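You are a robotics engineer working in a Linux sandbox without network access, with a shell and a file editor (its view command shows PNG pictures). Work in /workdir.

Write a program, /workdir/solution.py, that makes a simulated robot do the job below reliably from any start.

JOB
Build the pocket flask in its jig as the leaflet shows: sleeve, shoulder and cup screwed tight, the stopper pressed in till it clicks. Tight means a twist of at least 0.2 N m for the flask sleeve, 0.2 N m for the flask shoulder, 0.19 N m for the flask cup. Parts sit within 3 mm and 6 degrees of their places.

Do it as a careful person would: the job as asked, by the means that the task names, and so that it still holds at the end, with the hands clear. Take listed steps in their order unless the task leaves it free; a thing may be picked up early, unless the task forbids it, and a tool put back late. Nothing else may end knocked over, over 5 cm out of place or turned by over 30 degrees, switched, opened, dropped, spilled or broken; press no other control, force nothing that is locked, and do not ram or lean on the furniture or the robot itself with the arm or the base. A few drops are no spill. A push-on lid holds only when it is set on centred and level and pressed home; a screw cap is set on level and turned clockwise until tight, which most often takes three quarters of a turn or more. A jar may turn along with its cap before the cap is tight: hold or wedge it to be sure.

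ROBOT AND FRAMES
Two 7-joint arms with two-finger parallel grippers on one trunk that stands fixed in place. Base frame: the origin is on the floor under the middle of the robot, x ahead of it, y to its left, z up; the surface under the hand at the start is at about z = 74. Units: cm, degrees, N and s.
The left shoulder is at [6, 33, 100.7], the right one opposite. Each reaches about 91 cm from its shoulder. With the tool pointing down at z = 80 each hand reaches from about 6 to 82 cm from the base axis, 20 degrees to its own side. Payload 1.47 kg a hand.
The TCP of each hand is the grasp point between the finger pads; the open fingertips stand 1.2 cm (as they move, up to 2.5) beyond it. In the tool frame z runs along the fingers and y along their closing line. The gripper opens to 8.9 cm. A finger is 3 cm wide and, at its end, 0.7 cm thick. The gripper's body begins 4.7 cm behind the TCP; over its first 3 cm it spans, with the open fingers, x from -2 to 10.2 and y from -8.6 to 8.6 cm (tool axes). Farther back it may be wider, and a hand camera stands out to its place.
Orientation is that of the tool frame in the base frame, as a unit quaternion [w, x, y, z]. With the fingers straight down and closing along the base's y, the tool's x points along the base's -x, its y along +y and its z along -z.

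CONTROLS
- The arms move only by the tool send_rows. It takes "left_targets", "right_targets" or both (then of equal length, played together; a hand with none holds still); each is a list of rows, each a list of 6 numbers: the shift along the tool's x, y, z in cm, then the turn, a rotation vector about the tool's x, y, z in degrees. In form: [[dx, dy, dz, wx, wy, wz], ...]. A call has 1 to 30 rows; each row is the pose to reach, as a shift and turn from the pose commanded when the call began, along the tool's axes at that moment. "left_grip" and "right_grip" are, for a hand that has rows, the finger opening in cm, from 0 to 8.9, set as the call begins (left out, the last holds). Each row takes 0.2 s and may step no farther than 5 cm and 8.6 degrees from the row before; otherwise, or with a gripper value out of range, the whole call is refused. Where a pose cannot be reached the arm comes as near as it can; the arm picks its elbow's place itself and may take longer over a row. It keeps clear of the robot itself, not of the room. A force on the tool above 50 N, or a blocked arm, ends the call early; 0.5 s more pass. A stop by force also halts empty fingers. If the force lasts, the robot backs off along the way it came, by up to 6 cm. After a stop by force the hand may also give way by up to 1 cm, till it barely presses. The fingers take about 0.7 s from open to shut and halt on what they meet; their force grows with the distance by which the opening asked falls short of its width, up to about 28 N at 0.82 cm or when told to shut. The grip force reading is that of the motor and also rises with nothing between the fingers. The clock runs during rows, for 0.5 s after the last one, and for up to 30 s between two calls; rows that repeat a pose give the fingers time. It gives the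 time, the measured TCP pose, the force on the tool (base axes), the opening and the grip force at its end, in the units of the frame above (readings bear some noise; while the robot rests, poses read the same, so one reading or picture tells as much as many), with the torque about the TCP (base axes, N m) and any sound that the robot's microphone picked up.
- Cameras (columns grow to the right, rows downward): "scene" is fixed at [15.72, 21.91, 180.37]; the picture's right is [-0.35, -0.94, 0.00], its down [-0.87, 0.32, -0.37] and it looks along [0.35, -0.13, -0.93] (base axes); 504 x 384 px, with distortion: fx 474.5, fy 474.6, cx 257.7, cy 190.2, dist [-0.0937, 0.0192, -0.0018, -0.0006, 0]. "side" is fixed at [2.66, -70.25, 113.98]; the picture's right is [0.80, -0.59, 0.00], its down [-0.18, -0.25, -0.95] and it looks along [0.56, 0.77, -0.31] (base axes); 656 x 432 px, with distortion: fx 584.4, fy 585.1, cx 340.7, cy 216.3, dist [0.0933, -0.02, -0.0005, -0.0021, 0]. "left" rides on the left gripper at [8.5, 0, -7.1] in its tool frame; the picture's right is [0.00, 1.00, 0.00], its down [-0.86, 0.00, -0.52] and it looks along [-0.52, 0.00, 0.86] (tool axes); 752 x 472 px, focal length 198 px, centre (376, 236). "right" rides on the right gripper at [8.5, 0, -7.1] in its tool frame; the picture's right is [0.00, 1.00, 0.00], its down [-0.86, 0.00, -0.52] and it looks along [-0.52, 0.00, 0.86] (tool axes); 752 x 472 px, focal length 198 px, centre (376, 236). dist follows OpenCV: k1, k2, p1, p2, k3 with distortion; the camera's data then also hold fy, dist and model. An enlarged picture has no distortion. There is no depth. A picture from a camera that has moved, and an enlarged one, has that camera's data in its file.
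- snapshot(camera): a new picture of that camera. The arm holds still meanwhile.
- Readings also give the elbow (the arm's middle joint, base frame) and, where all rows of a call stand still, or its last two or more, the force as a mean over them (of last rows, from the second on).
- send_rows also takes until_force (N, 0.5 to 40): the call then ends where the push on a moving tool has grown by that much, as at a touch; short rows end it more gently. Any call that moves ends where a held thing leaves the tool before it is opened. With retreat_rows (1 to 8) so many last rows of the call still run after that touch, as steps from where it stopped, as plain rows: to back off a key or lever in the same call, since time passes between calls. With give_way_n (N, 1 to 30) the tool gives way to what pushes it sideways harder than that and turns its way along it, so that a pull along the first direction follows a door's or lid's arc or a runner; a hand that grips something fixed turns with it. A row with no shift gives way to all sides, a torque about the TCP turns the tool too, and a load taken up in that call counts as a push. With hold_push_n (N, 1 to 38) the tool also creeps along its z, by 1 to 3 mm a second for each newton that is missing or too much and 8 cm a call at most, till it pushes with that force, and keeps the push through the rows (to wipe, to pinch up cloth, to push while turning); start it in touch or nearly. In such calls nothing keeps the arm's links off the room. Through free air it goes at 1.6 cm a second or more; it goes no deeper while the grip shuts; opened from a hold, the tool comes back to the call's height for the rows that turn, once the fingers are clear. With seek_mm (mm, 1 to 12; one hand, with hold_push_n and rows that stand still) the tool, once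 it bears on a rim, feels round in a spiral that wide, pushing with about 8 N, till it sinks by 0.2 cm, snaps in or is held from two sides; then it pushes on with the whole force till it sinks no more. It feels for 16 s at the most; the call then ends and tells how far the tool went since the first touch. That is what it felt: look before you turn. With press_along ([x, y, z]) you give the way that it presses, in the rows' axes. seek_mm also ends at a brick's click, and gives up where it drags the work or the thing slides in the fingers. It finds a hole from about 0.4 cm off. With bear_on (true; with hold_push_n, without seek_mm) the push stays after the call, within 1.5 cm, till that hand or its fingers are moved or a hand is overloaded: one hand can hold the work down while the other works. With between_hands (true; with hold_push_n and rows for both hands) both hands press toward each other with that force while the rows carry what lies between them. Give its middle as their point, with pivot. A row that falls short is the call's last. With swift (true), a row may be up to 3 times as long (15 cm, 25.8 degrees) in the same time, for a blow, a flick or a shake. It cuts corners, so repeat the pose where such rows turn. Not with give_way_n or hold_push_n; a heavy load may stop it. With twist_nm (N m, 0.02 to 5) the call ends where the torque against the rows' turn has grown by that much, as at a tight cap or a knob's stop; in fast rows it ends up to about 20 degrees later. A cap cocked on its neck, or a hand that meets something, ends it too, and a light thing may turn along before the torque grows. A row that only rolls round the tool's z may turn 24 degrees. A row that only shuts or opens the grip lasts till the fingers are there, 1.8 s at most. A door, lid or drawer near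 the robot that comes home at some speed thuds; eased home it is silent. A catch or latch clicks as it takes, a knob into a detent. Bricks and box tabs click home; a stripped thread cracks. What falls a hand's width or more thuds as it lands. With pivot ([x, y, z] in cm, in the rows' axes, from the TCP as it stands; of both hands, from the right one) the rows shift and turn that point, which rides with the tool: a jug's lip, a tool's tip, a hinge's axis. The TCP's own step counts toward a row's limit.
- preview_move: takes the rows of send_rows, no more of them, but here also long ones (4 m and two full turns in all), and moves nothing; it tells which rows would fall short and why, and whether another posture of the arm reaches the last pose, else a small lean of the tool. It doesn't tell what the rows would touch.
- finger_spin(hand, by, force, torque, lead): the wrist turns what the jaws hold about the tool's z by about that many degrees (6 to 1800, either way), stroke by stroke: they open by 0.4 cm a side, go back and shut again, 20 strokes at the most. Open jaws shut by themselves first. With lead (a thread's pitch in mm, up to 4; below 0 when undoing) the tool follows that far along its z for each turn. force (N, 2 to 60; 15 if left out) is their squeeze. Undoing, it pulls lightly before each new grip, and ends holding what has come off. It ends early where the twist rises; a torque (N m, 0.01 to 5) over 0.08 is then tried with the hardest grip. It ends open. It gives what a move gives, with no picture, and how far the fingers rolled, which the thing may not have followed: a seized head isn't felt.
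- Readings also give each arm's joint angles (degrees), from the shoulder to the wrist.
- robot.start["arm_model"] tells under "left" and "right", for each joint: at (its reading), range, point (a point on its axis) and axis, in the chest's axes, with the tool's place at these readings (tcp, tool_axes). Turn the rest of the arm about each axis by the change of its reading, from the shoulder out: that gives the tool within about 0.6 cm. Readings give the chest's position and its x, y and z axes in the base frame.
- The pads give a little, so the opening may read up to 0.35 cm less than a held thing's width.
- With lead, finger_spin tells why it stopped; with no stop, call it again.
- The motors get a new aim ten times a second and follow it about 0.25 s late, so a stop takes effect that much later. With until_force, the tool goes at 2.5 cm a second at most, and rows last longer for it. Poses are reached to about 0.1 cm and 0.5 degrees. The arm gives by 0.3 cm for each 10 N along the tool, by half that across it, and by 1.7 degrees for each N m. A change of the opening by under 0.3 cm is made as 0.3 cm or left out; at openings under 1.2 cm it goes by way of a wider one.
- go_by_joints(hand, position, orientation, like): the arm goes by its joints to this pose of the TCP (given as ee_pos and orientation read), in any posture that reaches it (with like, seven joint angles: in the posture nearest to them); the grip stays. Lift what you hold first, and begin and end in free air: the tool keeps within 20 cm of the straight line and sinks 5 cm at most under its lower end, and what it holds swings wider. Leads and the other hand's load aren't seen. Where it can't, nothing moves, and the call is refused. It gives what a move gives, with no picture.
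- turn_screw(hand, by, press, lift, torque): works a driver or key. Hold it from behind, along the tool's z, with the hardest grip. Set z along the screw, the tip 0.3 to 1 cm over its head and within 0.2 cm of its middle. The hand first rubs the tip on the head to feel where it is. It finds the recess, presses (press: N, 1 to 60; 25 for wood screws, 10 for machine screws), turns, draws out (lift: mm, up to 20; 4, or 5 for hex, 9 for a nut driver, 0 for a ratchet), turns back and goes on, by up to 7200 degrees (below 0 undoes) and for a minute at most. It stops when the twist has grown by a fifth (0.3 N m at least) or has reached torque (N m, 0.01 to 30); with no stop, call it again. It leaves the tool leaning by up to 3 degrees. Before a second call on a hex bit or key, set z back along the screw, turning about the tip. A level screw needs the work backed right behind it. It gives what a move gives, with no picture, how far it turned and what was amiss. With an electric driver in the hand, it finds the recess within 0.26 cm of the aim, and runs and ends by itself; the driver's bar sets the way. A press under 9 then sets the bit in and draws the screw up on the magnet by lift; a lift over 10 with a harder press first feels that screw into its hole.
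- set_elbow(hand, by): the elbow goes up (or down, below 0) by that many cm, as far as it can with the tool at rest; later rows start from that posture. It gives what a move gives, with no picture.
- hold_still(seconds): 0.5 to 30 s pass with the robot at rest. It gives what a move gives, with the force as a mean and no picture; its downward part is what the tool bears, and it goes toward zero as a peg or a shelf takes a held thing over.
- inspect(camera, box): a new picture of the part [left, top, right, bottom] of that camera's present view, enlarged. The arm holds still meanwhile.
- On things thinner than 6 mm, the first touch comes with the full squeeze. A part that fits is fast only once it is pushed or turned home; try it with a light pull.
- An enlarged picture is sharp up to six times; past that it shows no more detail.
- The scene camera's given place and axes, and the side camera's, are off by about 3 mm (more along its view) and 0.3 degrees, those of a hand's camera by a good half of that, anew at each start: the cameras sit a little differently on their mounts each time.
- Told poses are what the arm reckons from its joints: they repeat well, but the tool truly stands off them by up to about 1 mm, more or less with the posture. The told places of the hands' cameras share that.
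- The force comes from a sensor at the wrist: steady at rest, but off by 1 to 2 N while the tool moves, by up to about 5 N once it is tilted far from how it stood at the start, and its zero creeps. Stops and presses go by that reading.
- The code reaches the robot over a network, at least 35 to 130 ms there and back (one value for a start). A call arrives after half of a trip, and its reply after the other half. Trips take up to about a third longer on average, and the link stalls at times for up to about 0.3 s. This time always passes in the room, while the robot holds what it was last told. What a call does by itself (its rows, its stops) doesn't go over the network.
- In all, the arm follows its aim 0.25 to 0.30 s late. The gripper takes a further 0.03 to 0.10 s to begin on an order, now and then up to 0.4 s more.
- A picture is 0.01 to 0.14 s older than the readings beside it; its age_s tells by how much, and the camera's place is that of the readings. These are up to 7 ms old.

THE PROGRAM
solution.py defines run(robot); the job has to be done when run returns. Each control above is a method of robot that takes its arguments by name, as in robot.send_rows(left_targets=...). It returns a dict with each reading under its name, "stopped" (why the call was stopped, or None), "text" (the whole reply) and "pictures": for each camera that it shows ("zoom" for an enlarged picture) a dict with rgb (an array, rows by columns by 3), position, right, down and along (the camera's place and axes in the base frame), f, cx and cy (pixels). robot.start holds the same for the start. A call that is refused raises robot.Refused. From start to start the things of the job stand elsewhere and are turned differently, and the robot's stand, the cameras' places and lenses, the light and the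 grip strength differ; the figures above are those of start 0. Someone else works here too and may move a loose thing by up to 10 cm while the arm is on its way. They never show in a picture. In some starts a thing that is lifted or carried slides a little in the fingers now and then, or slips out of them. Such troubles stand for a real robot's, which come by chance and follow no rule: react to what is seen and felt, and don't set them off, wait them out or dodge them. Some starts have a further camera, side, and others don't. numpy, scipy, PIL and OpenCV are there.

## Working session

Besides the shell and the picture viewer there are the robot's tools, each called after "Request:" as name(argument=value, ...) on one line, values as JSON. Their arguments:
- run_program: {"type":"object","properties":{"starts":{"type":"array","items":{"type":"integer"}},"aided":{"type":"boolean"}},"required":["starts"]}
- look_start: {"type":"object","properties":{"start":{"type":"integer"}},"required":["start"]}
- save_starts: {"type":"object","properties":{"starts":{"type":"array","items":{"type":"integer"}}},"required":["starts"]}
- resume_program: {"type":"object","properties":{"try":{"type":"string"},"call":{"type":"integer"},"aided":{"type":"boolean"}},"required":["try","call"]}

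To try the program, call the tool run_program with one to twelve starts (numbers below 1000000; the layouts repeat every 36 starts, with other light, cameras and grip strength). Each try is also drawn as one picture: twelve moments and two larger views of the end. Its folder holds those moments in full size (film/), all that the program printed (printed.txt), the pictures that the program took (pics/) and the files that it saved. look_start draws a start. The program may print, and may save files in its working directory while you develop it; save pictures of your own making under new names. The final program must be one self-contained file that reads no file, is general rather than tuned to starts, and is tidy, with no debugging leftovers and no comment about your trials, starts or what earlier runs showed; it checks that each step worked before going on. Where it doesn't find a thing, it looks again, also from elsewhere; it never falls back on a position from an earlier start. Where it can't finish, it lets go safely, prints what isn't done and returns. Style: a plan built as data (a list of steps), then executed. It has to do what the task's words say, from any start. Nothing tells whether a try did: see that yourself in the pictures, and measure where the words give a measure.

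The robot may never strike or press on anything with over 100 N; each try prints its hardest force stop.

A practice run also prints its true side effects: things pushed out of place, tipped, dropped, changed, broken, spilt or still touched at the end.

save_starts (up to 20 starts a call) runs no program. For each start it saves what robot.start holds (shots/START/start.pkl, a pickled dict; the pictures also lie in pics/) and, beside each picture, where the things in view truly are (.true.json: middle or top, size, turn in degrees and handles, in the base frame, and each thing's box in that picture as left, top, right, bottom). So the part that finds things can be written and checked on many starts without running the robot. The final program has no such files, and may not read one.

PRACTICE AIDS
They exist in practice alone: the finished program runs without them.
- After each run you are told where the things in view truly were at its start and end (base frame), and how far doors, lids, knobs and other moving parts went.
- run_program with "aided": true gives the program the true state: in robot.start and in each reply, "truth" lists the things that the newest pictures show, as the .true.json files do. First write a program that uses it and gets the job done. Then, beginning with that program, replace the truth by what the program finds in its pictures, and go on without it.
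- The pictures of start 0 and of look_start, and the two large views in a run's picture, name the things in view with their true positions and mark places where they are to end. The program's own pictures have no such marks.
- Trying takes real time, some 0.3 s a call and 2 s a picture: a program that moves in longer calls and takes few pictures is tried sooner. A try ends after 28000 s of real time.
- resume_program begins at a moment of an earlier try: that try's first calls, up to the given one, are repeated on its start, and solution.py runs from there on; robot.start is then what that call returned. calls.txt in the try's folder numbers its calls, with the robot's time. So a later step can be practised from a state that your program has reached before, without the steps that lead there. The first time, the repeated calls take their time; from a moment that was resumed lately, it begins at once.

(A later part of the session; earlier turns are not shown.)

```bash
cd /workdir && sed -n 1,290p src/h_work.py
```

```text
# ---------------------------------------------------------------- the work

PITCH = 3.5                 # of the threads, mm
SQUEEZE = 0.9               # by how much less than a part's width the fingers shut
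LEAST_TWIST = 0.3           # what has to do if the fingers slip before a part's own twist is reached
TRIES = 8


class Builder:
    def __init__(self, robot):
        self.robot = robot
        self.arms = [Arm(robot, "left"), Arm(robot, "right")]
        self.bench = Bench()
        self.trusted = False    # whether the loose parts are thought to be where the bench has them
        self.surveys = 0
        self.doubted = []       # parts and the places at which a close look did not find them
        self.built = []         # the parts that are home
        self.holder = None      # the arm that holds a part
        self.load = None        # that part's step
        self.grasp = None       # its pose in the tool frame

    @property
    def jig(self):
        return self.bench.things[JIG]

    @property
    def held(self):
        return self.holder.pose @ self.grasp

    def stack(self, without=None):
        return [(shape, self.bench.things[shape]) for shape in [JIG] + self.built if shape is not without]

    # -------- getting about

    def travel(self, arm, goal, opening=None):
        """Goes up, across and down by feel to a stance, no higher over the things between than it takes."""
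        balls = hand_balls(max(opening or 0, arm.opening))
        if arm is self.holder:
            balls = np.r_[balls, load_balls(self.load.part, self.grasp)]

        def room(stances, doubt=0):
            return self.bench.room([stance.pose for stance in stances], balls, doubt=doubt).min()

        start, goal, routes = arm.stance, arm.unwound(goal), []
        limit = max(STRETCH - 1, *(np.linalg.norm(arm.posture(end.pose)[0]) for end in (start, goal)))
        at_ends = min(1.5, room([start, goal]) - 0.1)
        between = min(1.5, room([start.at_height(125), goal.at_height(125)]) - 0.1)
        for height in start.p[2] + np.arange(0, 45, 1.5):
            stops = [start.at_height(height), goal.at_height(max(height, goal.p[2]))]
            if max(abs(start.tilt), abs(goal.tilt)) > 20 and abs(goal.yaw - start.yaw) > 30:
                stops[1:1] = [Stance(stop.p, stop.yaw) for stop in stops]   # it turns with the fingers down
            up, across, down = ([arm.drawn_in(stance, limit) for stance in leg] for leg in
                                (arm.line(stops[0]), arm.line(*stops[1:], start=stops[0]), arm.line(goal, start=stops[-1])))
            lack = max(at_ends - room(up + down), 0) + max(between - room(across, doubt=2 if arm is self.holder else 10), 0)
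            routes.append((lack, up + across, down if height > goal.p[2] + 0.1 else []))
            if not lack or height > 120:
                break
        lack, over, down = min(routes, key=lambda route: route[0])
        arm.follow(over, opening, ease=True, **({"until_force": 5} if lack else {}))
        arm.follow(down, until_force=5)

    def rest(self, arm):
        """Where a hand waits: up and to its own side."""
        return Stance(np.array([46, max(arm.sign * self.bench.middle + 33, 27) * arm.sign, 103.0]), 180 - 90 * arm.sign)

    def park(self, arm):
        if np.linalg.norm(arm.pose.p - self.rest(arm).p) > 1:
            self.travel(arm, self.rest(arm))
            if abs(arm.read("joint angles")[2]) > 60:
                arm.take_posture(ELBOW_UP)

    def go(self, arm, stance, opening):
        """Brings one hand to a stance, with the other one out of its way."""
        for other in self.arms:
            if other is not arm:
                self.park(other)
        self.travel(arm, stance, opening)

    # -------- looking round

    def look_round(self):
        """Pictures of the whole bench from above, half of them by each hand, from other places each time."""
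        shift, pictures = (0, 3, -3)[self.surveys % 3], []
        if not self.surveys:
            for arm in self.arms:
                arm.take_posture(ELBOW_UP, self.rest(arm).pose)
        self.surveys += 1
        for arm, (outer, inner) in zip(self.arms, ((28, 4), (-26, 0))):
            for x, y, yaw in [(x, outer, 90) for x in (42, 54, 66)] + [(x, inner, 70) for x in (66, 54, 42)]:
                stance = Stance(np.array([x + shift, y - arm.sign * abs(shift), 101.0]), 180 + yaw * arm.sign, 31)
                self.go(arm, arm.drawn_in(stance, STRETCH - 1), 8.9)
                pictures.append(arm.look())
        return pictures

    def survey(self, wanted):
        """Finds the loose parts, and looks closer at the long ones and at the wanted one if it has fallen over."""
        known = {shape: pose for shape, pose in self.bench.things.items() if shape in FIXTURES + self.built}
        self.bench = replace(read_bench(self.look_round(), known, wanted, self.doubted), shunned=self.bench.shunned)
        self.arms[0].outermost = self.bench.wall - 13.5
        for part in (LINER, SLEEVE, wanted):
            if part not in self.bench.things:
                raise Trouble(f"the {part.name} does not show")
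        if SLEEVE not in self.built:
            self.sight_sleeve()
        for part in [LINER] + [wanted] * (not wanted.long and not self.bench.stands(wanted)):
            if part not in self.built:
                pose = self.bench.things[part]
                _, arm, stance = easiest_view(self.bench, self.arms, np.r_[part.middle(pose)[:2], part.top(pose)])
                self.go(arm, stance, 8.9)
                self.sight_loose(arm, part)
        self.trusted = True

    def doubt(self, part):
        self.doubted.append((part, part.middle(self.bench.things[part])))
        return Trouble(f"the {part.name} is not where it was seen")

    def sight_sleeve(self):
        """Tells the sleeve's top from its bottom by the thread that shows inside."""
        pose = self.bench.things[SLEEVE]
        ends = [(easiest_view(self.bench, self.arms, end([0, 0, SLEEVE.height]), end.axis if lies(end) else None), end)
                for end in (pose, SLEEVE.flipped(pose)) if end.axis[2] > -0.7]
        for (cost, arm, stance), end in sorted(ends, key=lambda entry: entry[0][0]):
            if cost >= NEVER:
                break
            self.go(arm, stance, 8.9)
            picture = arm.look(end([0, 0, SLEEVE.height]), 5)
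            guess, _ = search(picture, SLEEVE_END, end, grid((X, 2.4, 0.12), (Y, 2.4, 0.12)), grid((Z, 6, 2)), 0.12)
            fit = refine([picture], SLEEVE_END, guess, [X, Y, 0.1 * Z], [3 * Z])
            _, thread = search(picture, SLEEVE_THREAD, fit.pose, grid((fit.pose.axis, 0.3, 0.02)), step=0.05)
            self.note("end", round(cost, 1), round(fit.match, 2), round(thread, 2))
            if fit.match > 0.55 and abs(thread - 0.3) > 0.05:
                self.bench.things[SLEEVE] = fit.pose if thread > 0.3 else SLEEVE.flipped(fit.pose)
                return
        raise self.doubt(SLEEVE)

    def calibrate(self, arm):
        """Looks at the jig from two opposite sides, which tells its place and how the camera sits."""
        fits, axes = [], []
        for side in (90, 270):
            stance = Stance(self.jig([0, 0, 11]), heading(self.jig.p - arm.shoulder) + side)
            self.go(arm, arm.drawn_in(stance, STRETCH - 1), 7)
            picture = arm.look(self.jig([0, 0, 2]), 5)
            guess, _ = search(picture, JIG, self.jig, grid((X, 1.0, 0.1), (Y, 1.0, 0.1)), span(6, 2)[:, None] * Z)
            fits.append(refine([picture], JIG, guess, [X, Y, Z], [3 * Z]))
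            axes.append(picture.tool.R)
        if min(fit.match for fit in fits) < 0.6:
            del self.bench.things[JIG]
            raise Trouble("the jig does not show clearly")
        answer = np.linalg.lstsq(np.vstack([np.c_[X, Y, -R] for R in axes]),
                                 np.concatenate([fit.pose.p - BENCH * Z for fit in fits]), rcond=None)[0]
        arm.mount = arm.mount + answer[2:]
        arm.axis = np.r_[answer[:2], BENCH]
        self.bench.things[JIG] = Pose(arm.axis, fits[-1].pose.R)

    # -------- taking a part

    def sight_loose(self, arm, part):
        """Measures a part's place from close by."""
        pose = self.bench.things[part]
        picture = arm.look(part.middle(pose), np.hypot(part.radius, part.height / 2) + 1.5)
        others = self.bench.near(part.middle(pose), without=part)
        if lies(pose):
            fit = find_lying(picture, part, pose, part is not SLEEVE, others)
        else:
            guess, _ = search(picture, part, pose, grid((X, 1.2, 0.1), (Y, 1.2, 0.1)), grid((Z, 6 * (part is RING), 2)),
                              others=others)
            fit = refine([picture], part, guess, [X, Y], [3 * Z], others)
            if fit.match < 0.55:
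                fit = find_askew(picture, part, pose, others)
        if fit.match < (0.45 if part is LINER else 0.55):
            raise self.doubt(part)
        self.bench.things[part] = fit.pose

    def pick(self, step, way):
        arm, part, pose = way.arm, step.part, self.bench.things[step.part]
        top, yaw, on_jig = part.top(pose), way.pick_yaw, self.bench.on_jig(part)
        self.note("way", part.name, way.arm.side, np.array([way.cost, way.lean, way.pick_yaw, way.put_yaw]), way.goal.p)
        self.go(arm, step.stance(pose, yaw, way.lean).at_height(top + 4.5), step.width + 1.6)
        if not on_jig:
            self.sight_loose(arm, part)
            if angle_between(self.bench.things[part].axis, pose.axis) > 30:
                raise Trouble("it lies otherwise than it seemed to")
            pose = self.bench.things[part]
        stance = step.stance(pose, yaw + wrap(heading(pose.axis) - yaw, 180) * lies(pose), way.lean)
        arm.move(stance.at_height(top + 3))
        if arm.feel(stance.p, force=4, step=0.45) and arm.pose.p[2] > stance.p[2] + 0.2:
            self.bench.shunned += (stance,)
            raise Trouble("the fingers met something beside it")
        self.grasp = arm.pose.inverse @ pose
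        self.grasp = self.grasp.shifted(-(self.grasp([0, 0, step.hold])[1] + step.offset) * Y)
        arm.grip(step.width - SQUEEZE)
        self.note("grip", arm.opening, arm.read("grip_force"), arm.force)
        if abs(arm.opening - step.width) > 0.4 and not step.soft:
            arm.grip(step.width + 1.2)
            self.bench.shunned += (stance,)
            raise Trouble("the fingers do not hold it as meant")
        if on_jig and step.twist:
            arm.call("finger_spin", by=-720, force=25, lead=-PITCH)
        self.holder, self.load, arm.heard = arm, step, ""
        del self.bench.things[part]
        arm.move(arm.stance.shifted(3 * Z), step=1.0)

    def sight_held(self):
        """Measures how the part sits in the fingers, in which it may have slid."""
        arm, step, part, pose = self.holder, self.load, self.load.part, self.held
        picture = arm.look(part.middle(pose), np.hypot(part.radius, part.height / 2) + 1)
        across = arm.pose.R[:, 1]
        ahead = np.cross(across, pose.axis)
        squash = np.eye(3) - np.outer(across, across) * step.soft * (1 - (arm.opening + 0.05) / step.width)
        pose = Pose(pose.p, squash @ pose.R)
        turns = [3 * pose.axis] * (step.way_round is not None)
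        fit = refine([picture], part, pose, [0.05 * ahead, 0.1 * across, 0.02 * pose.axis], turns)
        if fit.match < 0.7:
            guess, _ = search(picture, part, pose.shifted(-0.4 * pose.axis), grid((ahead, 1.0, 0.1), (pose.axis, 1.2, 0.1)),
                              span(18, 3)[:, None] * across)
            slid = refine([picture], part, guess, [ahead, 0.1 * across, pose.axis], [5 * across] + turns)
            fit = slid if slid.match > max(0.5, fit.match + 0.15) else fit
        if fit.match < 0.35:
            raise Trouble("it does not show between the fingers")
        pose = Pose(fit.pose.p, Rotation.from_matrix(np.linalg.solve(squash, fit.pose.R)).as_matrix())
        if part is FOOT:
            guess, _ = search(picture, FOOT_HEXAGON, pose, grid((Z, 0.15, 0.05)), span(30, 1)[:, None] * pose.axis, 0.05)
            pose = Pose(pose.p, refine([picture], FOOT_HEXAGON, guess, 0.1 * np.eye(3), [3 * pose.axis], reach=0.08).pose.R)
        self.grasp = arm.pose.inverse @ pose

    def let_go(self):
        """Opens the fingers and draws them clear of the part."""
        arm, step, pose = self.holder, self.load, self.held
        if step.soft:
            arm.grip(step.width + 0.02)     # it springs back and slides down between the fingers
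        arm.grip(step.width + 1.2)
        self.holder, self.bench.things[step.part] = None, pose
        if abs(arm.stance.tilt) > 35:
            arm.move(arm.stance.shifted(2 * Z - 4 * arm.aim.axis), step=2)
        else:
            arm.move(arm.drawn_in(arm.stance.at_height(step.part.top(pose) + 4.5), STRETCH + 0.3), step=1.5)

    def level(self, place, turn_by=0.0):
        """The stance in which the held part stands upright at this place."""
        now = self.holder.stance
        lean = np.degrees(np.arcsin(self.held.axis @ turn(now.yaw * Z) @ -X))
        stance = Stance(np.zeros(3), now.yaw + turn_by, now.tilt + lean)
        return stance.shifted(place - stance.pose.R @ self.grasp.p)

    def put_down(self, way):
        """Sets the held part on the bench at the way's goal."""
        arm, step, goal = way.arm, self.load, way.goal
        stance = step.stance(goal, way.put_yaw, way.lean)
        self.travel(arm, stance.shifted(4 * Z))
        with suppress(Trouble):
            self.sight_held()
        if not lies(goal):
            stance = self.level(goal.p)
        arm.move(stance.shifted(3 * Z), step=1.5)
        arm.feel(stance.p - (0 if step.soft else 0.6) * Z, step=0.2)
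        self.let_go()
        self.bench.things[step.part] = Pose(goal.p, goal.R if lies(goal) else upright(self.bench.things[step.part]))

    def carry(self, step, way):
        if way.arm:
            self.pick(step, way)
            self.put_down(way)

    def with_room(self, part, steps, plan_way):
        """The way that plan_way(bench) gives, if need be after moving a neighbour of the part away."""
        way = plan_way(self.bench)
        other = way.cost > 8 and in_the_way(self.bench, part, steps, plan_way)
        if not other:
            return way
        self.carry(other, choose_way(self.bench, self.arms, other, spots_beside(self.bench, self.arms, other.part, 4)))
        return plan_way(self.bench)

    def set_right(self, steps):
        """Stands the first step's part up if it lies on its side or on its head."""
        step = replace(steps[0], wall=0.0, soft=True) if steps[0].wall else steps[0]
        for _ in range(3):
            if not self.bench.stands(step.part):
                self.carry(step, self.with_room(step.part, steps, lambda bench: way_to_right(bench, self.arms, step)))
        if not self.bench.stands(step.part):
            raise Trouble("there is no way to stand it up")

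    def bring_within_reach(self, steps):
        """Moves the next part aside if it is hard to take, and before a tall one goes on, all that it would hinder."""
        for k, step in enumerate(steps if steps[0].part.long else steps[:1]):
            if self.bench.stands(step.part):
                self.carry(step, self.with_room(step.part, steps, lambda bench: way_in_time(bench, self.arms, step, steps[:k])))

    # -------- fitting a part

    def sight_mark(self):
```

```bash
cd /workdir && sed -n 290,505p src/h_work.py; cat dev/spy.py dev/hooks.py dev/ed.py
```

```text
    def sight_mark(self):
        """Where the holding hand's camera, standing as it does, sees the axis that the part has to go on."""
        arm, mark = self.holder, self.load.mark
        pose = Pose(np.r_[arm.axis[:2], self.bench.things[mark].p[2]], self.bench.things[mark].R)
        picture = arm.look(pose([0, 0, mark.height]), mark.radius + 1)
        others = self.stack(mark) + [(self.load.part, self.held)]
        guess, _ = search(picture, mark, pose, grid((X, 0.25, 0.05), (Y, 0.25, 0.05)), step=0.05, others=others)
        fit = refine([picture], mark, guess, [0.2 * X, 0.2 * Y], others=others, reach=0.08)
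        return (fit.pose.p if fit.match > 0.45 else arm.axis)[:2]

    def lower(self, axis, lowest, force):
        """Lets the held part down along the axis until it meets this force or is at the lowest height."""
        arm = self.holder
        for height in [*np.arange(self.held.p[2] - 4, lowest + 1.5, -4.0), lowest]:
            if arm.feel(np.r_[axis, height] - arm.pose.R @ self.grasp.p, force, step=0.2 if height == lowest else 0.3):
                return

    def seat(self, step, way):
        """Brings the held part over the jig and lowers it onto its seat, feeling for the way in if it bears on a rim."""
        arm, part, top, rest = way.arm, step.part, self.bench.top, BENCH + step.seat + step.early
        over = step.stance(Pose(np.r_[arm.axis[:2], top + 1.7]), way.put_yaw, way.lean)
        for _ in range(3):
            self.travel(arm, arm.drawn_in(aside(over), STRETCH))
            self.sight_held()
            axis = self.sight_mark()
            facing = heading(self.held.R[:, 0])
            turn_by = (wrap(heading(self.jig.R[:, 0]) - facing, 60) if part is FOOT
                       else 0 if step.way_round is None else wrap(step.way_round - facing))
            stance = self.level(np.r_[axis, top + 0.6], turn_by)
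            arm.move(stance.shifted(1.1 * Z), stance, step=1.5)
            lowest = rest if part is SPRING or step.soft else rest - 0.4
            self.lower(axis, lowest, force=3)
            self.note("put", self.held.p - arm.axis, arm.force)
            if self.held.p[2] > rest + 0.2 and not step.soft:
                self.lower(axis, lowest, force=9)
                self.note("firm", self.held.p - arm.axis, arm.force)
            if self.held.p[2] > rest + 0.25 and not step.soft:
                arm.bear(8, rows=5, seek_mm=3)
                self.note("seek", self.held.p - arm.axis, arm.force, arm.reading["stopped"])
            if self.held.p[2] < rest + 0.3 or step.soft:
                return
            arm.move(arm.stance.shifted((top + 1.7 - self.held.p[2]) * Z), step=1.0)
        raise Trouble("it does not go down to its seat")

    def press(self):
        arm = self.holder
        for force in (24, 30, 36):
            arm.bear(force, rows=10)
            self.note("press", force, self.held.p - arm.axis, arm.force, arm.heard)
            if "click" in arm.heard or "snap" in arm.heard:
                return
        self.let_go()
        raise Trouble("it does not click")

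    def reach_round(self, step, height, yaws, opening):
        """Sets the open fingers upright round the part that stands at this height on the jig; returns the arm."""
        stances = [step.stance(Pose(self.jig([0, 0, height])), yaw, 0) for yaw in yaws]
        _, arm, stance = easiest(self.bench, self.arms, stances, opening, self.bench.stack)
        stance = stance.shifted(arm.axis - self.jig.p)
        self.go(arm, arm.drawn_in(stance.at_height(self.bench.top + 3), STRETCH + 0.3), opening)
        arm.feel(stance.p, force=4, step=0.45)
        return arm

    def nudge(self, step):
        """Centres a soft part that sits askew, by shutting the fingers to its width from three sides."""
        for side in (0, 60, 120):
            arm = self.reach_round(step, step.seat, side + np.array([-10, 0, 10, 170, 180, 190]), step.width + 2.6)
            for slack in (1.5, 0.7, 0.05, 1.5):
                arm.grip(step.width + slack)
            arm.move(arm.drawn_in(arm.stance.at_height(self.bench.top + 4.5), STRETCH + 0.3), step=1.5)
        return arm

    def screw(self, step):
        """Turns the part until it is tight, with a fresh, upright grip if the hand leans."""
        arm = self.holder
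        if abs(arm.stance.tilt) > 2.5:
            self.let_go()
            arm = self.reach_round(step, step.seat + step.early, range(0, 360, 10), step.width + 1.6)
            self.holder, self.grasp = arm, arm.pose.inverse @ Pose(arm.axis + (step.seat + step.early) * Z)
        rolled = 0
        for twist in (step.twist, step.twist, LEAST_TWIST, LEAST_TWIST):
            arm.call("finger_spin", by=720, force=25, torque=twist, lead=PITCH)
            rolled += arm.reading["fingers rolled"]
            self.note("spin", self.held.p - arm.axis, rolled, arm.reading["stopped"], arm.force, arm.reading.get("heard"))
            if "twist" in str(arm.reading["stopped"]) and rolled > 400:
                return
        self.let_go()
        raise Trouble("it does not screw down")

    def sight_on_jig(self, step, arm=None):
        """The part's pose on the jig, counted from its home, or None; the arm, if given, stands ready to look."""
        part, others = step.part, self.stack()
        for side in ([None] if arm else []) + [Y, -Y]:
            if side is not None:
                point = self.jig([0, 0, max(step.seat + part.height, self.bench.top - BENCH)])
                _, arm, stance = easiest_view(self.bench, self.arms, point, side)
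                self.go(arm, stance, 8.9)
            home = Pose(arm.axis + step.seat * Z, turn((step.way_round or 0) * Z))
            picture = arm.look(home([0, 0, part.height]), part.radius + 2)
            shifts = grid((X, 0.3, 0.05), (Y, 0.3, 0.05), (Z, 0.45, 0.15)) + 0.3 * Z
            guess, _ = search(picture, part, home, shifts, step=0.05, others=others)
            fit = refine([picture], part, guess, [X, Y, Z], [5 * X, 5 * Y, 3 * Z], others)
            if fit.match < 0.75:
                askew = find_askew(picture, part, home.shifted(0.6 * Z), others)
                fit = askew if askew.match > fit.match + 0.1 else fit
            off = part.middle(fit.pose) - part.middle(home)
            self.note("check", off, round(angle_between(fit.pose.axis, Z), 1), round(fit.match, 2))
            if fit.match > 0.6 and off[2] > -0.3:
                return Pose(off, fit.pose.R)
        return None

    def check(self, step, arm):
        """Makes sure by eye that the part is home; if not, notes where on the jig it lies."""
        found = self.sight_on_jig(step, arm)
        self.peek(step, "after")
        home, fastened = self.jig([0, 0, step.seat]), step.twist or step.pressed
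        if not found and not fastened:
            del self.bench.things[step.part]
            raise Trouble("it does not show on the jig")
        if found and (found.p[2] > step.slack or np.hypot(*found.p[:2]) > 0.35 or angle_between(found.axis, Z) > 4.5):
            self.bench.things[step.part] = Pose(home + found.p, upright(found))
            raise Trouble("it sits askew")
        self.bench.things[step.part] = Pose(home, turn((step.way_round or 0) * Z))

    # -------- the steps

    def fit(self, steps):
        """One try at the first of these steps, from wherever its part is now."""
        step = steps[0]
        if not self.bench.on_jig(step.part):
            if not self.trusted or step.part not in self.bench.things:
                self.survey(step.part)
            for arm in self.arms[::-1]:
                if arm.axis is None:
                    self.calibrate(arm)
            self.set_right(steps)
            self.bring_within_reach(steps)
        elif step.soft:
            return self.check(step, self.nudge(step))
        way = way_home(self.bench, self.arms, step)
        if not way.arm:
            raise Trouble("there is no way to take it")
        self.pick(step, way)
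        self.seat(step, way)
        if step.pressed:
            self.press()
        if step.twist:
            self.screw(step)
        arm = self.holder
        self.let_go()
        self.check(step, arm)

    def free_hands(self):
        """Sets down what a hand still holds."""
        arm, step = self.holder, self.load
        if arm and (step.soft or arm.opening > step.width - 0.6):
            self.put_down(way_back(self.bench, arm, step, self.held))
        self.holder = None

    def recover(self, step):
        """After a trouble: frees the hands, and looks whether a part that was lost lies on the jig."""
        lost = self.load is step and (self.holder or step.part not in self.bench.things)
        self.free_hands()
        found = lost and self.sight_on_jig(step)
        if found:
            self.bench.things[step.part] = Pose(self.jig([0, 0, step.seat]) + found.p, upright(found))
        self.trusted = self.trusted and self.bench.on_jig(step.part)

    def build(self, plan):
        """Works through the plan; returns the steps that could not be done."""
        for k, step in enumerate(plan):
            for attempt in range(TRIES):
                try:
                    if attempt:
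                        self.recover(step)
                    self.fit(plan[k:])
                    self.built.append(step.part)
                    print(f"{step.part.name}: done")
                    break
                except Trouble as trouble:
                    print(f"{step.part.name}: {trouble}")
                    self.note("TROUBLE", step.part.name, trouble)
            else:
                return plan[k:]
        return []

    def stand_back(self):
        """Leaves the hands empty and clear of the work."""
        for _ in range(2):
            with suppress(Trouble):
                self.free_hands()
                for arm in self.arms:
                    self.park(arm)


PLAN = [
    Step(FOOT, JIG, seat=1.2, hold=1.1, most_lean=0),
    Step(SPRING, FOOT, seat=2.8, hold=1.0, early=0.65, slack=0.6),
    Step(CUSHION, FOOT, seat=4.0, hold=1.1, wall=0.75),
    Step(LINER, CUSHION, seat=4.85, hold=8.0),
    Step(SPACER, LINER, seat=14.7, hold=0.2),
    Step(SLEEVE, JIG, seat=3.4, hold=11.0, early=0.55, twist=0.5),
    Step(SEAL, LINER, seat=16.75, hold=0.2, early=0.67, soft=True),
    Step(SHOULDER, SLEEVE, seat=16.1, hold=0.85, early=0.55, twist=0.5),
    Step(RING, SHOULDER, seat=17.9, hold=0.1, way_round=-90),
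    Step(STOPPER, SHOULDER, seat=18.9, hold=1.4, early=0.1, pressed=True),
    Step(BEAKER, RING, seat=19.45, hold=1.0),
    Step(CUP, RING, seat=18.5, hold=0.9, early=0.55, twist=0.4),
]


def run(robot):
    builder = Builder(robot)
    left = builder.build(PLAN)
    builder.stand_back()
    print("Not done: " + ", ".join(step.part.name for step in left) if left else "The flask is built.")
import pickle, time
np.set_printoptions(precision=3,suppress=True,linewidth=220)
def log(*a):
    with open('log.txt','a') as f: print(*a,file=f)
class Spy:
    def __init__(s,robot):
        s._r=robot; s.Refused=robot.Refused; s.start=robot.start; s.n=0; s.k=0; s.truth={}
        s._keep('start',{},robot.start)
    def _keep(s,name,k,r):
        d={a:b for a,b in r.items() if a!='pictures'}
        d['pictures']={c:{a:b for a,b in p.items() if a!='rgb'} for c,p in r.get('pictures',{}).items()}
        for t in r.get('truth') or []: s.truth[t['name']]=t
        with open('trace.pkl','ab') as f: pickle.dump((s.n,name,k,d),f)
    def __getattr__(s,name):
        def call(**k):
            r=getattr(s._r,name)(**k); s.n+=1; s._keep(name,k,r); return r
        return call
from PIL import Image
_refine=refine; _kept=[0]; _spy=[None]
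def refine(pictures,shape,pose,slides,pivots=(),others=(),reach=0.14):
    f=_refine(pictures,shape,pose,slides,pivots,others,reach)
    import sys; who=sys._getframe(1).f_code.co_name
    if _spy[0] is not None and who!='_quiet' and not who.startswith(('find','<','survey','verify')):
        pic=pictures[0]; _kept[0]+=1; nm='k%03d_%03d_%s_%s'%(_kept[0],_spy[0].n,shape.name.replace(' ','_').replace("'",''),who)
        log('    fit',nm,'moved',f.pose.p-pose.p,'tilt %.1f yaw %.1f match %.2f'%(angle_between(f.pose.axis,pose.axis),heading(f.pose.R[:,0]),f.match))
        N=[(a.name,b.p,b.R) for a,b in [(shape,f.pose)]+list(others)]
        pickle.dump((pic.rgb if not getattr(pic,'_saved',None) else pic._saved,{k:(v if k!='tool' else (v.p,v.R)) for k,v in pic.__dict__.items() if k not in('rgb','_slopes')},N),open(nm+'.pkl','wb'))
        if not getattr(pic,'_saved',None): pic._saved=nm+'.pkl'
    return f
def _note(s,*a): log(' [%d %.0fs]'%(s.robot.n,max(x.reading['time_s'] for x in s.arms)),*a)
Builder.note=_note
def _peek(s,step,tag):
    if not s.robot.truth: return
    S=step.part; c=s.jig([0,0,step.seat+S.height/2]); rad=max(4,S.height/2+2)
    sc=s.robot.start['pictures'].get('side')
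    if sc is None: s.robot.snapshot(camera='scene')
    else:
        d=c-sc['position']; z=d@sc['along']; x=d@sc['right']/z; y=d@sc['down']/z; r2=x*x+y*y; k=1+sc['dist'][0]*r2+sc['dist'][1]*r2*r2
        u=sc['cx']+sc['f']*x*k; v=sc['cy']+sc['f']*y*k; hh=max(36,sc['f']*rad/z); W,H=sc['rgb'].shape[1::-1]; hw=hh*W/H
        u=np.clip(u,hw,W-hw); v=np.clip(v,hh,H-hh)
        z=s.robot.inspect(camera='side',box=[int(u-hw),int(v-hh),int(u+hw),int(v+hh)])['pictures']['zoom']
        Image.fromarray(z['rgb']).save('side_%03d_%s_%s.png'%(s.robot.n,S.name.split()[-1],tag))
    t=s.robot.truth[S.name if S is not LINER else 'slim glass liner']
    s.note('TRUTH',tag,S.name,t['centre'],t['yaw'],'tilt',t['tilt'],t['foot_top_z'])
Builder.peek=_peek
def tpose(S,t):
    c=np.array(t['centre'])
    if S is RING: return Pose(np.r_[c[:2]+[0,1.05],75.95],turn(t['yaw']*Z))
    if t['tilt']>45:
        R=turn((t['yaw']+90*(S is LINER))*Z)@turn(90*Y); return Pose(np.r_[c[:2],74+S.radius]-R[:,2]*S.height/2,R)
    return Pose(np.r_[c[:2],t['foot_top_z'][0]],turn((t['yaw']+30*(S is FOOT))*Z))
def true_bench(T,J=None):
    T['glass liner']=T['slim glass liner']
    if J is None: J=np.r_[np.array(T['carrying ring']['centre'][:2])+[-6.05,24.6],74]
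    th={JIG:Pose(J),STAND:Pose(J+[5,16.3,0])}
    for st in PLAN: th[st.part]=tpose(st.part,T[st.part.name])
    m=np.ones(CELLS.shape[:2],np.uint8); d=CELLS-J
    for x0,x1,y0,y1 in((-5.7,5.7,-5.7,5.7),(1,9,12.3,20.3),(2,10,-30,-12),(-95,-24,-95,95)): m[(d[...,0]>x0)&(d[...,0]<x1)&(d[...,1]>y0)&(d[...,1]<y1)]=0
    f=(ndimage.distance_transform_edt(m)*CELL).astype(np.float32)
    return Bench(th,J[1]+54,J[1]-49,J[0]+21,f)
def keep(name,pics,extra=None):
    pickle.dump(([{k:(v if k!='tool' else (v.p,v.R)) for k,v in p.__dict__.items() if k!='_slopes'} for p in pics],extra),open(name+'.pkl','wb'))
def sub(p,*pairs):
    p='/workdir/src/'+p; s=open(p).read()
    for a,b in pairs:
        assert s.count(a)==1,(p,s.count(a),a)
        s=s.replace(a,b)
    open(p,'w').write(s)
def between(p,a,b,new):
    p='/workdir/src/'+p; s=open(p).read(); i=s.index(a); j=s.index(b,i) if b else len(s)
    open(p,'w').write(s[:i]+new+s[j:])
```

View /workdir/start0/pics/000_scene.png

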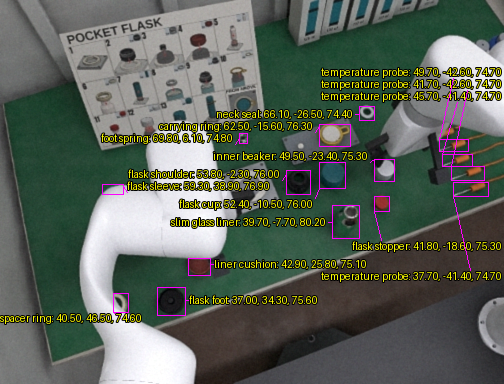

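```bash
cd /workdir && cat dev/e9.py dev/v1.py dev/v2.py dev/sv.py dev/lib.py dev/res.py; ls runs/024_start0 | grep -v '^k' | head -50
```

```text
def drops(b,modes,rng):
    for step,mode in modes:
        S=step.part; st=replace(step,wall=0.0,soft=True,way_round=None) if step.wall else replace(step,way_round=None)
        try:
            pose=b.bench.things[S]; lean=-45 if mode=='flip' else 0
            c,arm,pick=easiest(b.bench,b.arms,[st.stance(pose,y,lean) for y in range(0,360,10)],st.width+1.6,[S])
            if c>=NEVER:
                lean=-25; c,arm,pick=easiest(b.bench,b.arms,[st.stance(pose,y,lean) for y in range(0,360,10)],st.width+1.6,[S])
            if c>=NEVER: log('skip',S.name); continue
            b.pick(st,Way(c,arm,lean,pick.yaw,pick.yaw,pose))
            if mode=='edge':
                a=np.radians(rng.uniform(90,270)); d=np.array([np.cos(a),np.sin(a),0]); spots=[b.jig.p+d/np.abs(d).max()*rng.uniform(5.2,6.6)]; tilt=0; h=rng.uniform(10,20)
            else:
                spots=free_spots(b.bench,[arm],S,pose.p,S.radius+1); tilt=82; h=S.radius+4.5
            c,_,go=min((easiest(b.bench,[arm],[Stance(p+h*Z,y,tilt) for y in range(0,360,10)],st.width+2) for p in spots),key=lambda e:e[0])
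            if c>=NEVER: c,_,go=min((easiest(b.bench,[arm],[Stance(p+(h+4)*Z,y,65) for y in range(0,360,10)],st.width+2) for p in spots),key=lambda e:e[0])
            b.travel(arm,go); where=b.held; arm.grip(st.width+1.5); b.holder=None
            arm.move(arm.stance.shifted(6*Z)); b.robot.snapshot(camera='scene'); b.robot.snapshot(camera=arm.side)
            t=b.robot.truth[S.name]; log('DROP',S.name,mode,where.p.round(1),where.axis.round(2),'->',t['centre'],t['tilt'],t['yaw'])
            b.bench.things[S]=Pose(np.r_[t['centre'][:2],74])
        except Trouble as e:
            log('TROUBLE',S.name,e); b.holder=None
def views(b,parts):
    for S in parts:
        t=b.robot.truth[S.name]; c=np.array(t['centre']); pics=[]
        if c[2]<73: continue
        for side in (Y,-Y,-X):
            try:
                cost,arm,st=easiest_view(b.bench,b.arms,np.r_[c[:2],t['foot_top_z'][1]],side)
                if cost>=NEVER: continue
                b.go(arm,st,8.9); pics.append(arm.look(c,np.hypot(S.radius,S.height/2)+1.5+2*(S is RING)))
            except Trouble as e: log('TROUBLE view',e)
        keep('view_'+S.name.replace(' ','_'),pics,dict(b.robot.truth[S.name])); log('VIEW',S.name,b.robot.truth[S.name])
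def run(robot):
    _spy[0]=spy=Spy(robot); b=Builder(spy); b.survey(FOOT)
    for arm in b.arms[::-1]: b.calibrate(arm)
    rng=np.random.default_rng(int(abs(robot.start['left_ee_pos'][0])*1000)); steps=[s for s in PLAN if not s.part.long]
    k=int(rng.integers(3)); modes=[(s,('flip','side','flip','side','edge')[(i+k+int(rng.integers(2)))%5]) for i,s in enumerate(steps)]
    drops(b,modes,rng); log('DROPPED at',spy.n)
    keep('after',b.look_round(),dict(spy.truth))
    for s in steps:
        t=spy.truth[s.part.name]; b.bench.things[s.part]=Pose(np.r_[t['centre'][:2],max(74,t['foot_top_z'][1]-s.part.height)])
    views(b,[s.part for s in steps]); b.stand_back(); log('END',spy.n)
from sv import *
ims=[]
for name in sys.argv[2:]:
  for f in sorted(glob.glob(f'/workdir/runs/{sys.argv[1]}/view_*{name}.pkl')):
    pics,t=loadpics(f)
    if not pics: continue
    im=cv2.resize(np.ascontiguousarray(pics[0].rgb[:,140:612]),(300,300),interpolation=cv2.INTER_AREA); cv2.putText(im,f.split('/')[-2][4:]+' t%d z%.1f'%(t['tilt'],t['centre'][2]),(4,16),0,.5,(255,255,0),1); ims.append(im)
mont(ims,cols=5)
from sv import *
import collections
def circ(pics,c,r,zw,n=72):
    o=compass(n); tot=[]
    for p in pics:
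        P=c*[1,1,0]+zw*Z+r[:,None,None]*o; uv=p.project(P); t=unit(p.project(P+0.01*np.cross(Z,o))-uv)
        s=p.edge_strength(uv,t[...,::-1]*[1,-1],1.0); tot.append((s/(s+0.03)).mean(1))
    return np.mean(tot,0)
for S,r0 in ((SPACER,2.62),(SEAL,1.85),(SHOULDER,2.55),(STOPPER,1.1),(BEAKER,2.21),(CUP,2.73)):
    M=[]
    rs=np.arange(0.9,3.0,0.01); zs=np.arange(-0.2,S.height+.2,0.04)
    for f in sorted(glob.glob('/workdir/runs/024*/view_%s.pkl'%S.name.replace(' ','_'))):
        pics,t=loadpics(f)
        if t['tilt']<170 or len(pics)<2: continue
        c=np.array(t['centre']); rr=np.arange(r0-.25,r0+.1,.02)
        best=max(((circ(pics,c+d,rr,74+S.height+dz).max(),tuple(d),dz) for d in grid((X,.12,.03),(Y,.12,.03)) for dz in (-.06,0,.06)))
        c=c+best[1]; M.append([circ(pics,c,rs,74+S.height+best[2]-z) for z in zs])
    M=np.mean(M,0); mx=(M==ndimage.maximum_filter(M,(7,7)))&(M>0.16)
    print(S.name,S.height,sorted([(round(float(rs[j]),2),round(float(zs[i]),2),round(float(M[i,j]),2)) for i,j in zip(*np.nonzero(mx))],key=lambda e:-e[2])[:12])
from lib import *
def loadpics(f):
    L,extra=pickle.load(open(f,'rb')); out=[]
    for d in L:
        p=Picture.__new__(Picture); p.__dict__.update(d); p.tool=Pose(*d['tool']); p._slopes={}; out.append(p)
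    return out,extra
if __name__=='__main__':
    pics,T=loadpics(glob.glob('/workdir/runs/'+sys.argv[1])[0]); mont([p.rgb for p in pics],cols=2)
import sys,pickle,json,glob,os,time
for _f in sorted(glob.glob('/workdir/src/[a-y]_*.py')): exec(compile(open(_f).read(),_f,'exec'),globals())
from mont import mont
np.set_printoptions(precision=3,suppress=True,linewidth=200)
def draw(pic,items,gamma=0.75,k=1):
    im=(255*(pic.rgb/255.)**gamma).astype(np.uint8)
    if k!=1: im=cv2.resize(im,None,fx=k,fy=k,interpolation=cv2.INTER_CUBIC)
    for shape,pose in items:
        pts,_=pic.outline(shape,pose)
        for u in pic.project(pose(pts)): cv2.circle(im,tuple(np.round(((u+.5)*k-.5)*16).astype(int)),12,(255,0,255),-1,cv2.LINE_AA,4)
    return im
def loadpkl(f,opening=8.9):
    z=pickle.load(open(f,'rb')); A=np.array([z['right'],z['down'],z['along']])
    return Picture(z,z['position']-A.T@CAMERA_AXES@CAMERA_AT,opening)
def truth(s):
    T={}
    for f in sorted(glob.glob(f'/workdir/shots/{s}/pics/*.true.json')):
        for t in json.load(open(f))['things']: T[t['name']]=t
    T['glass liner']=T['slim glass liner']
    return T
def loadkeep(f):
    rgb,d,items=pickle.load(open(f,'rb'))
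    p=Picture.__new__(Picture); p.__dict__.update(d); p.rgb=rgb; p.tool=Pose(*d['tool']); p._slopes={}
    N={v.name:v for v in globals().values() if isinstance(v,Shape)}
    return p,[(N[n],Pose(a,b)) for n,a,b in items]
# usage: res.py RUN  -> prints a preamble that lets a resumed program build a Builder
import sys
from tr2 import load
d=load(sys.argv[1])[0][3]
print('ARM_MODEL=%r'%d['arm_model'])
print('''
def resumed(robot,J,mounts,built):
    r=_spy[0]=Spy(robot); r.start=dict(robot.start); r.start['arm_model']=ARM_MODEL; r.start.setdefault('pictures',{})
    s=Builder(r); J=np.array(J,float); s.bench=Bench({JIG:Pose(J)},J[1]+54,J[1]-49,J[0]+21)
    for a,m in zip(s.arms,mounts): a.axis=J; a.mount=CAMERA_AT+m
    for st in PLAN[:built]: s.bench.things[st.part]=Pose(J+st.seat*Z); s.built.append(st.part)
    return s
def tru(s,name,tag=''):
    s.robot.snapshot(camera='scene'); t=s.robot.truth[name]; s.note('T',tag,t['centre'],'tilt',t['tilt'],t['size'])
''')
after.pkl
calls.txt
film
film.png
log.txt
pics
printed.txt
solution.py
trace.pkl
view_carrying_ring.pkl
view_flask_cup.pkl
view_flask_foot.pkl
view_flask_shoulder.pkl
view_flask_stopper.pkl
view_foot_spring.pkl
view_inner_beaker.pkl
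view_liner_cushion.pkl
view_neck_seal.pkl
view_spacer_ring.pkl
```

```bash
cd /workdir/dev && python3 v1.py '024*' spring spacer_ring seal shoulder stopper && cp /workdir/m.png /workdir/m_a.png && python3 v1.py '024*' beaker cup foot cushion carrying_ring
```

```text
(no output)
```

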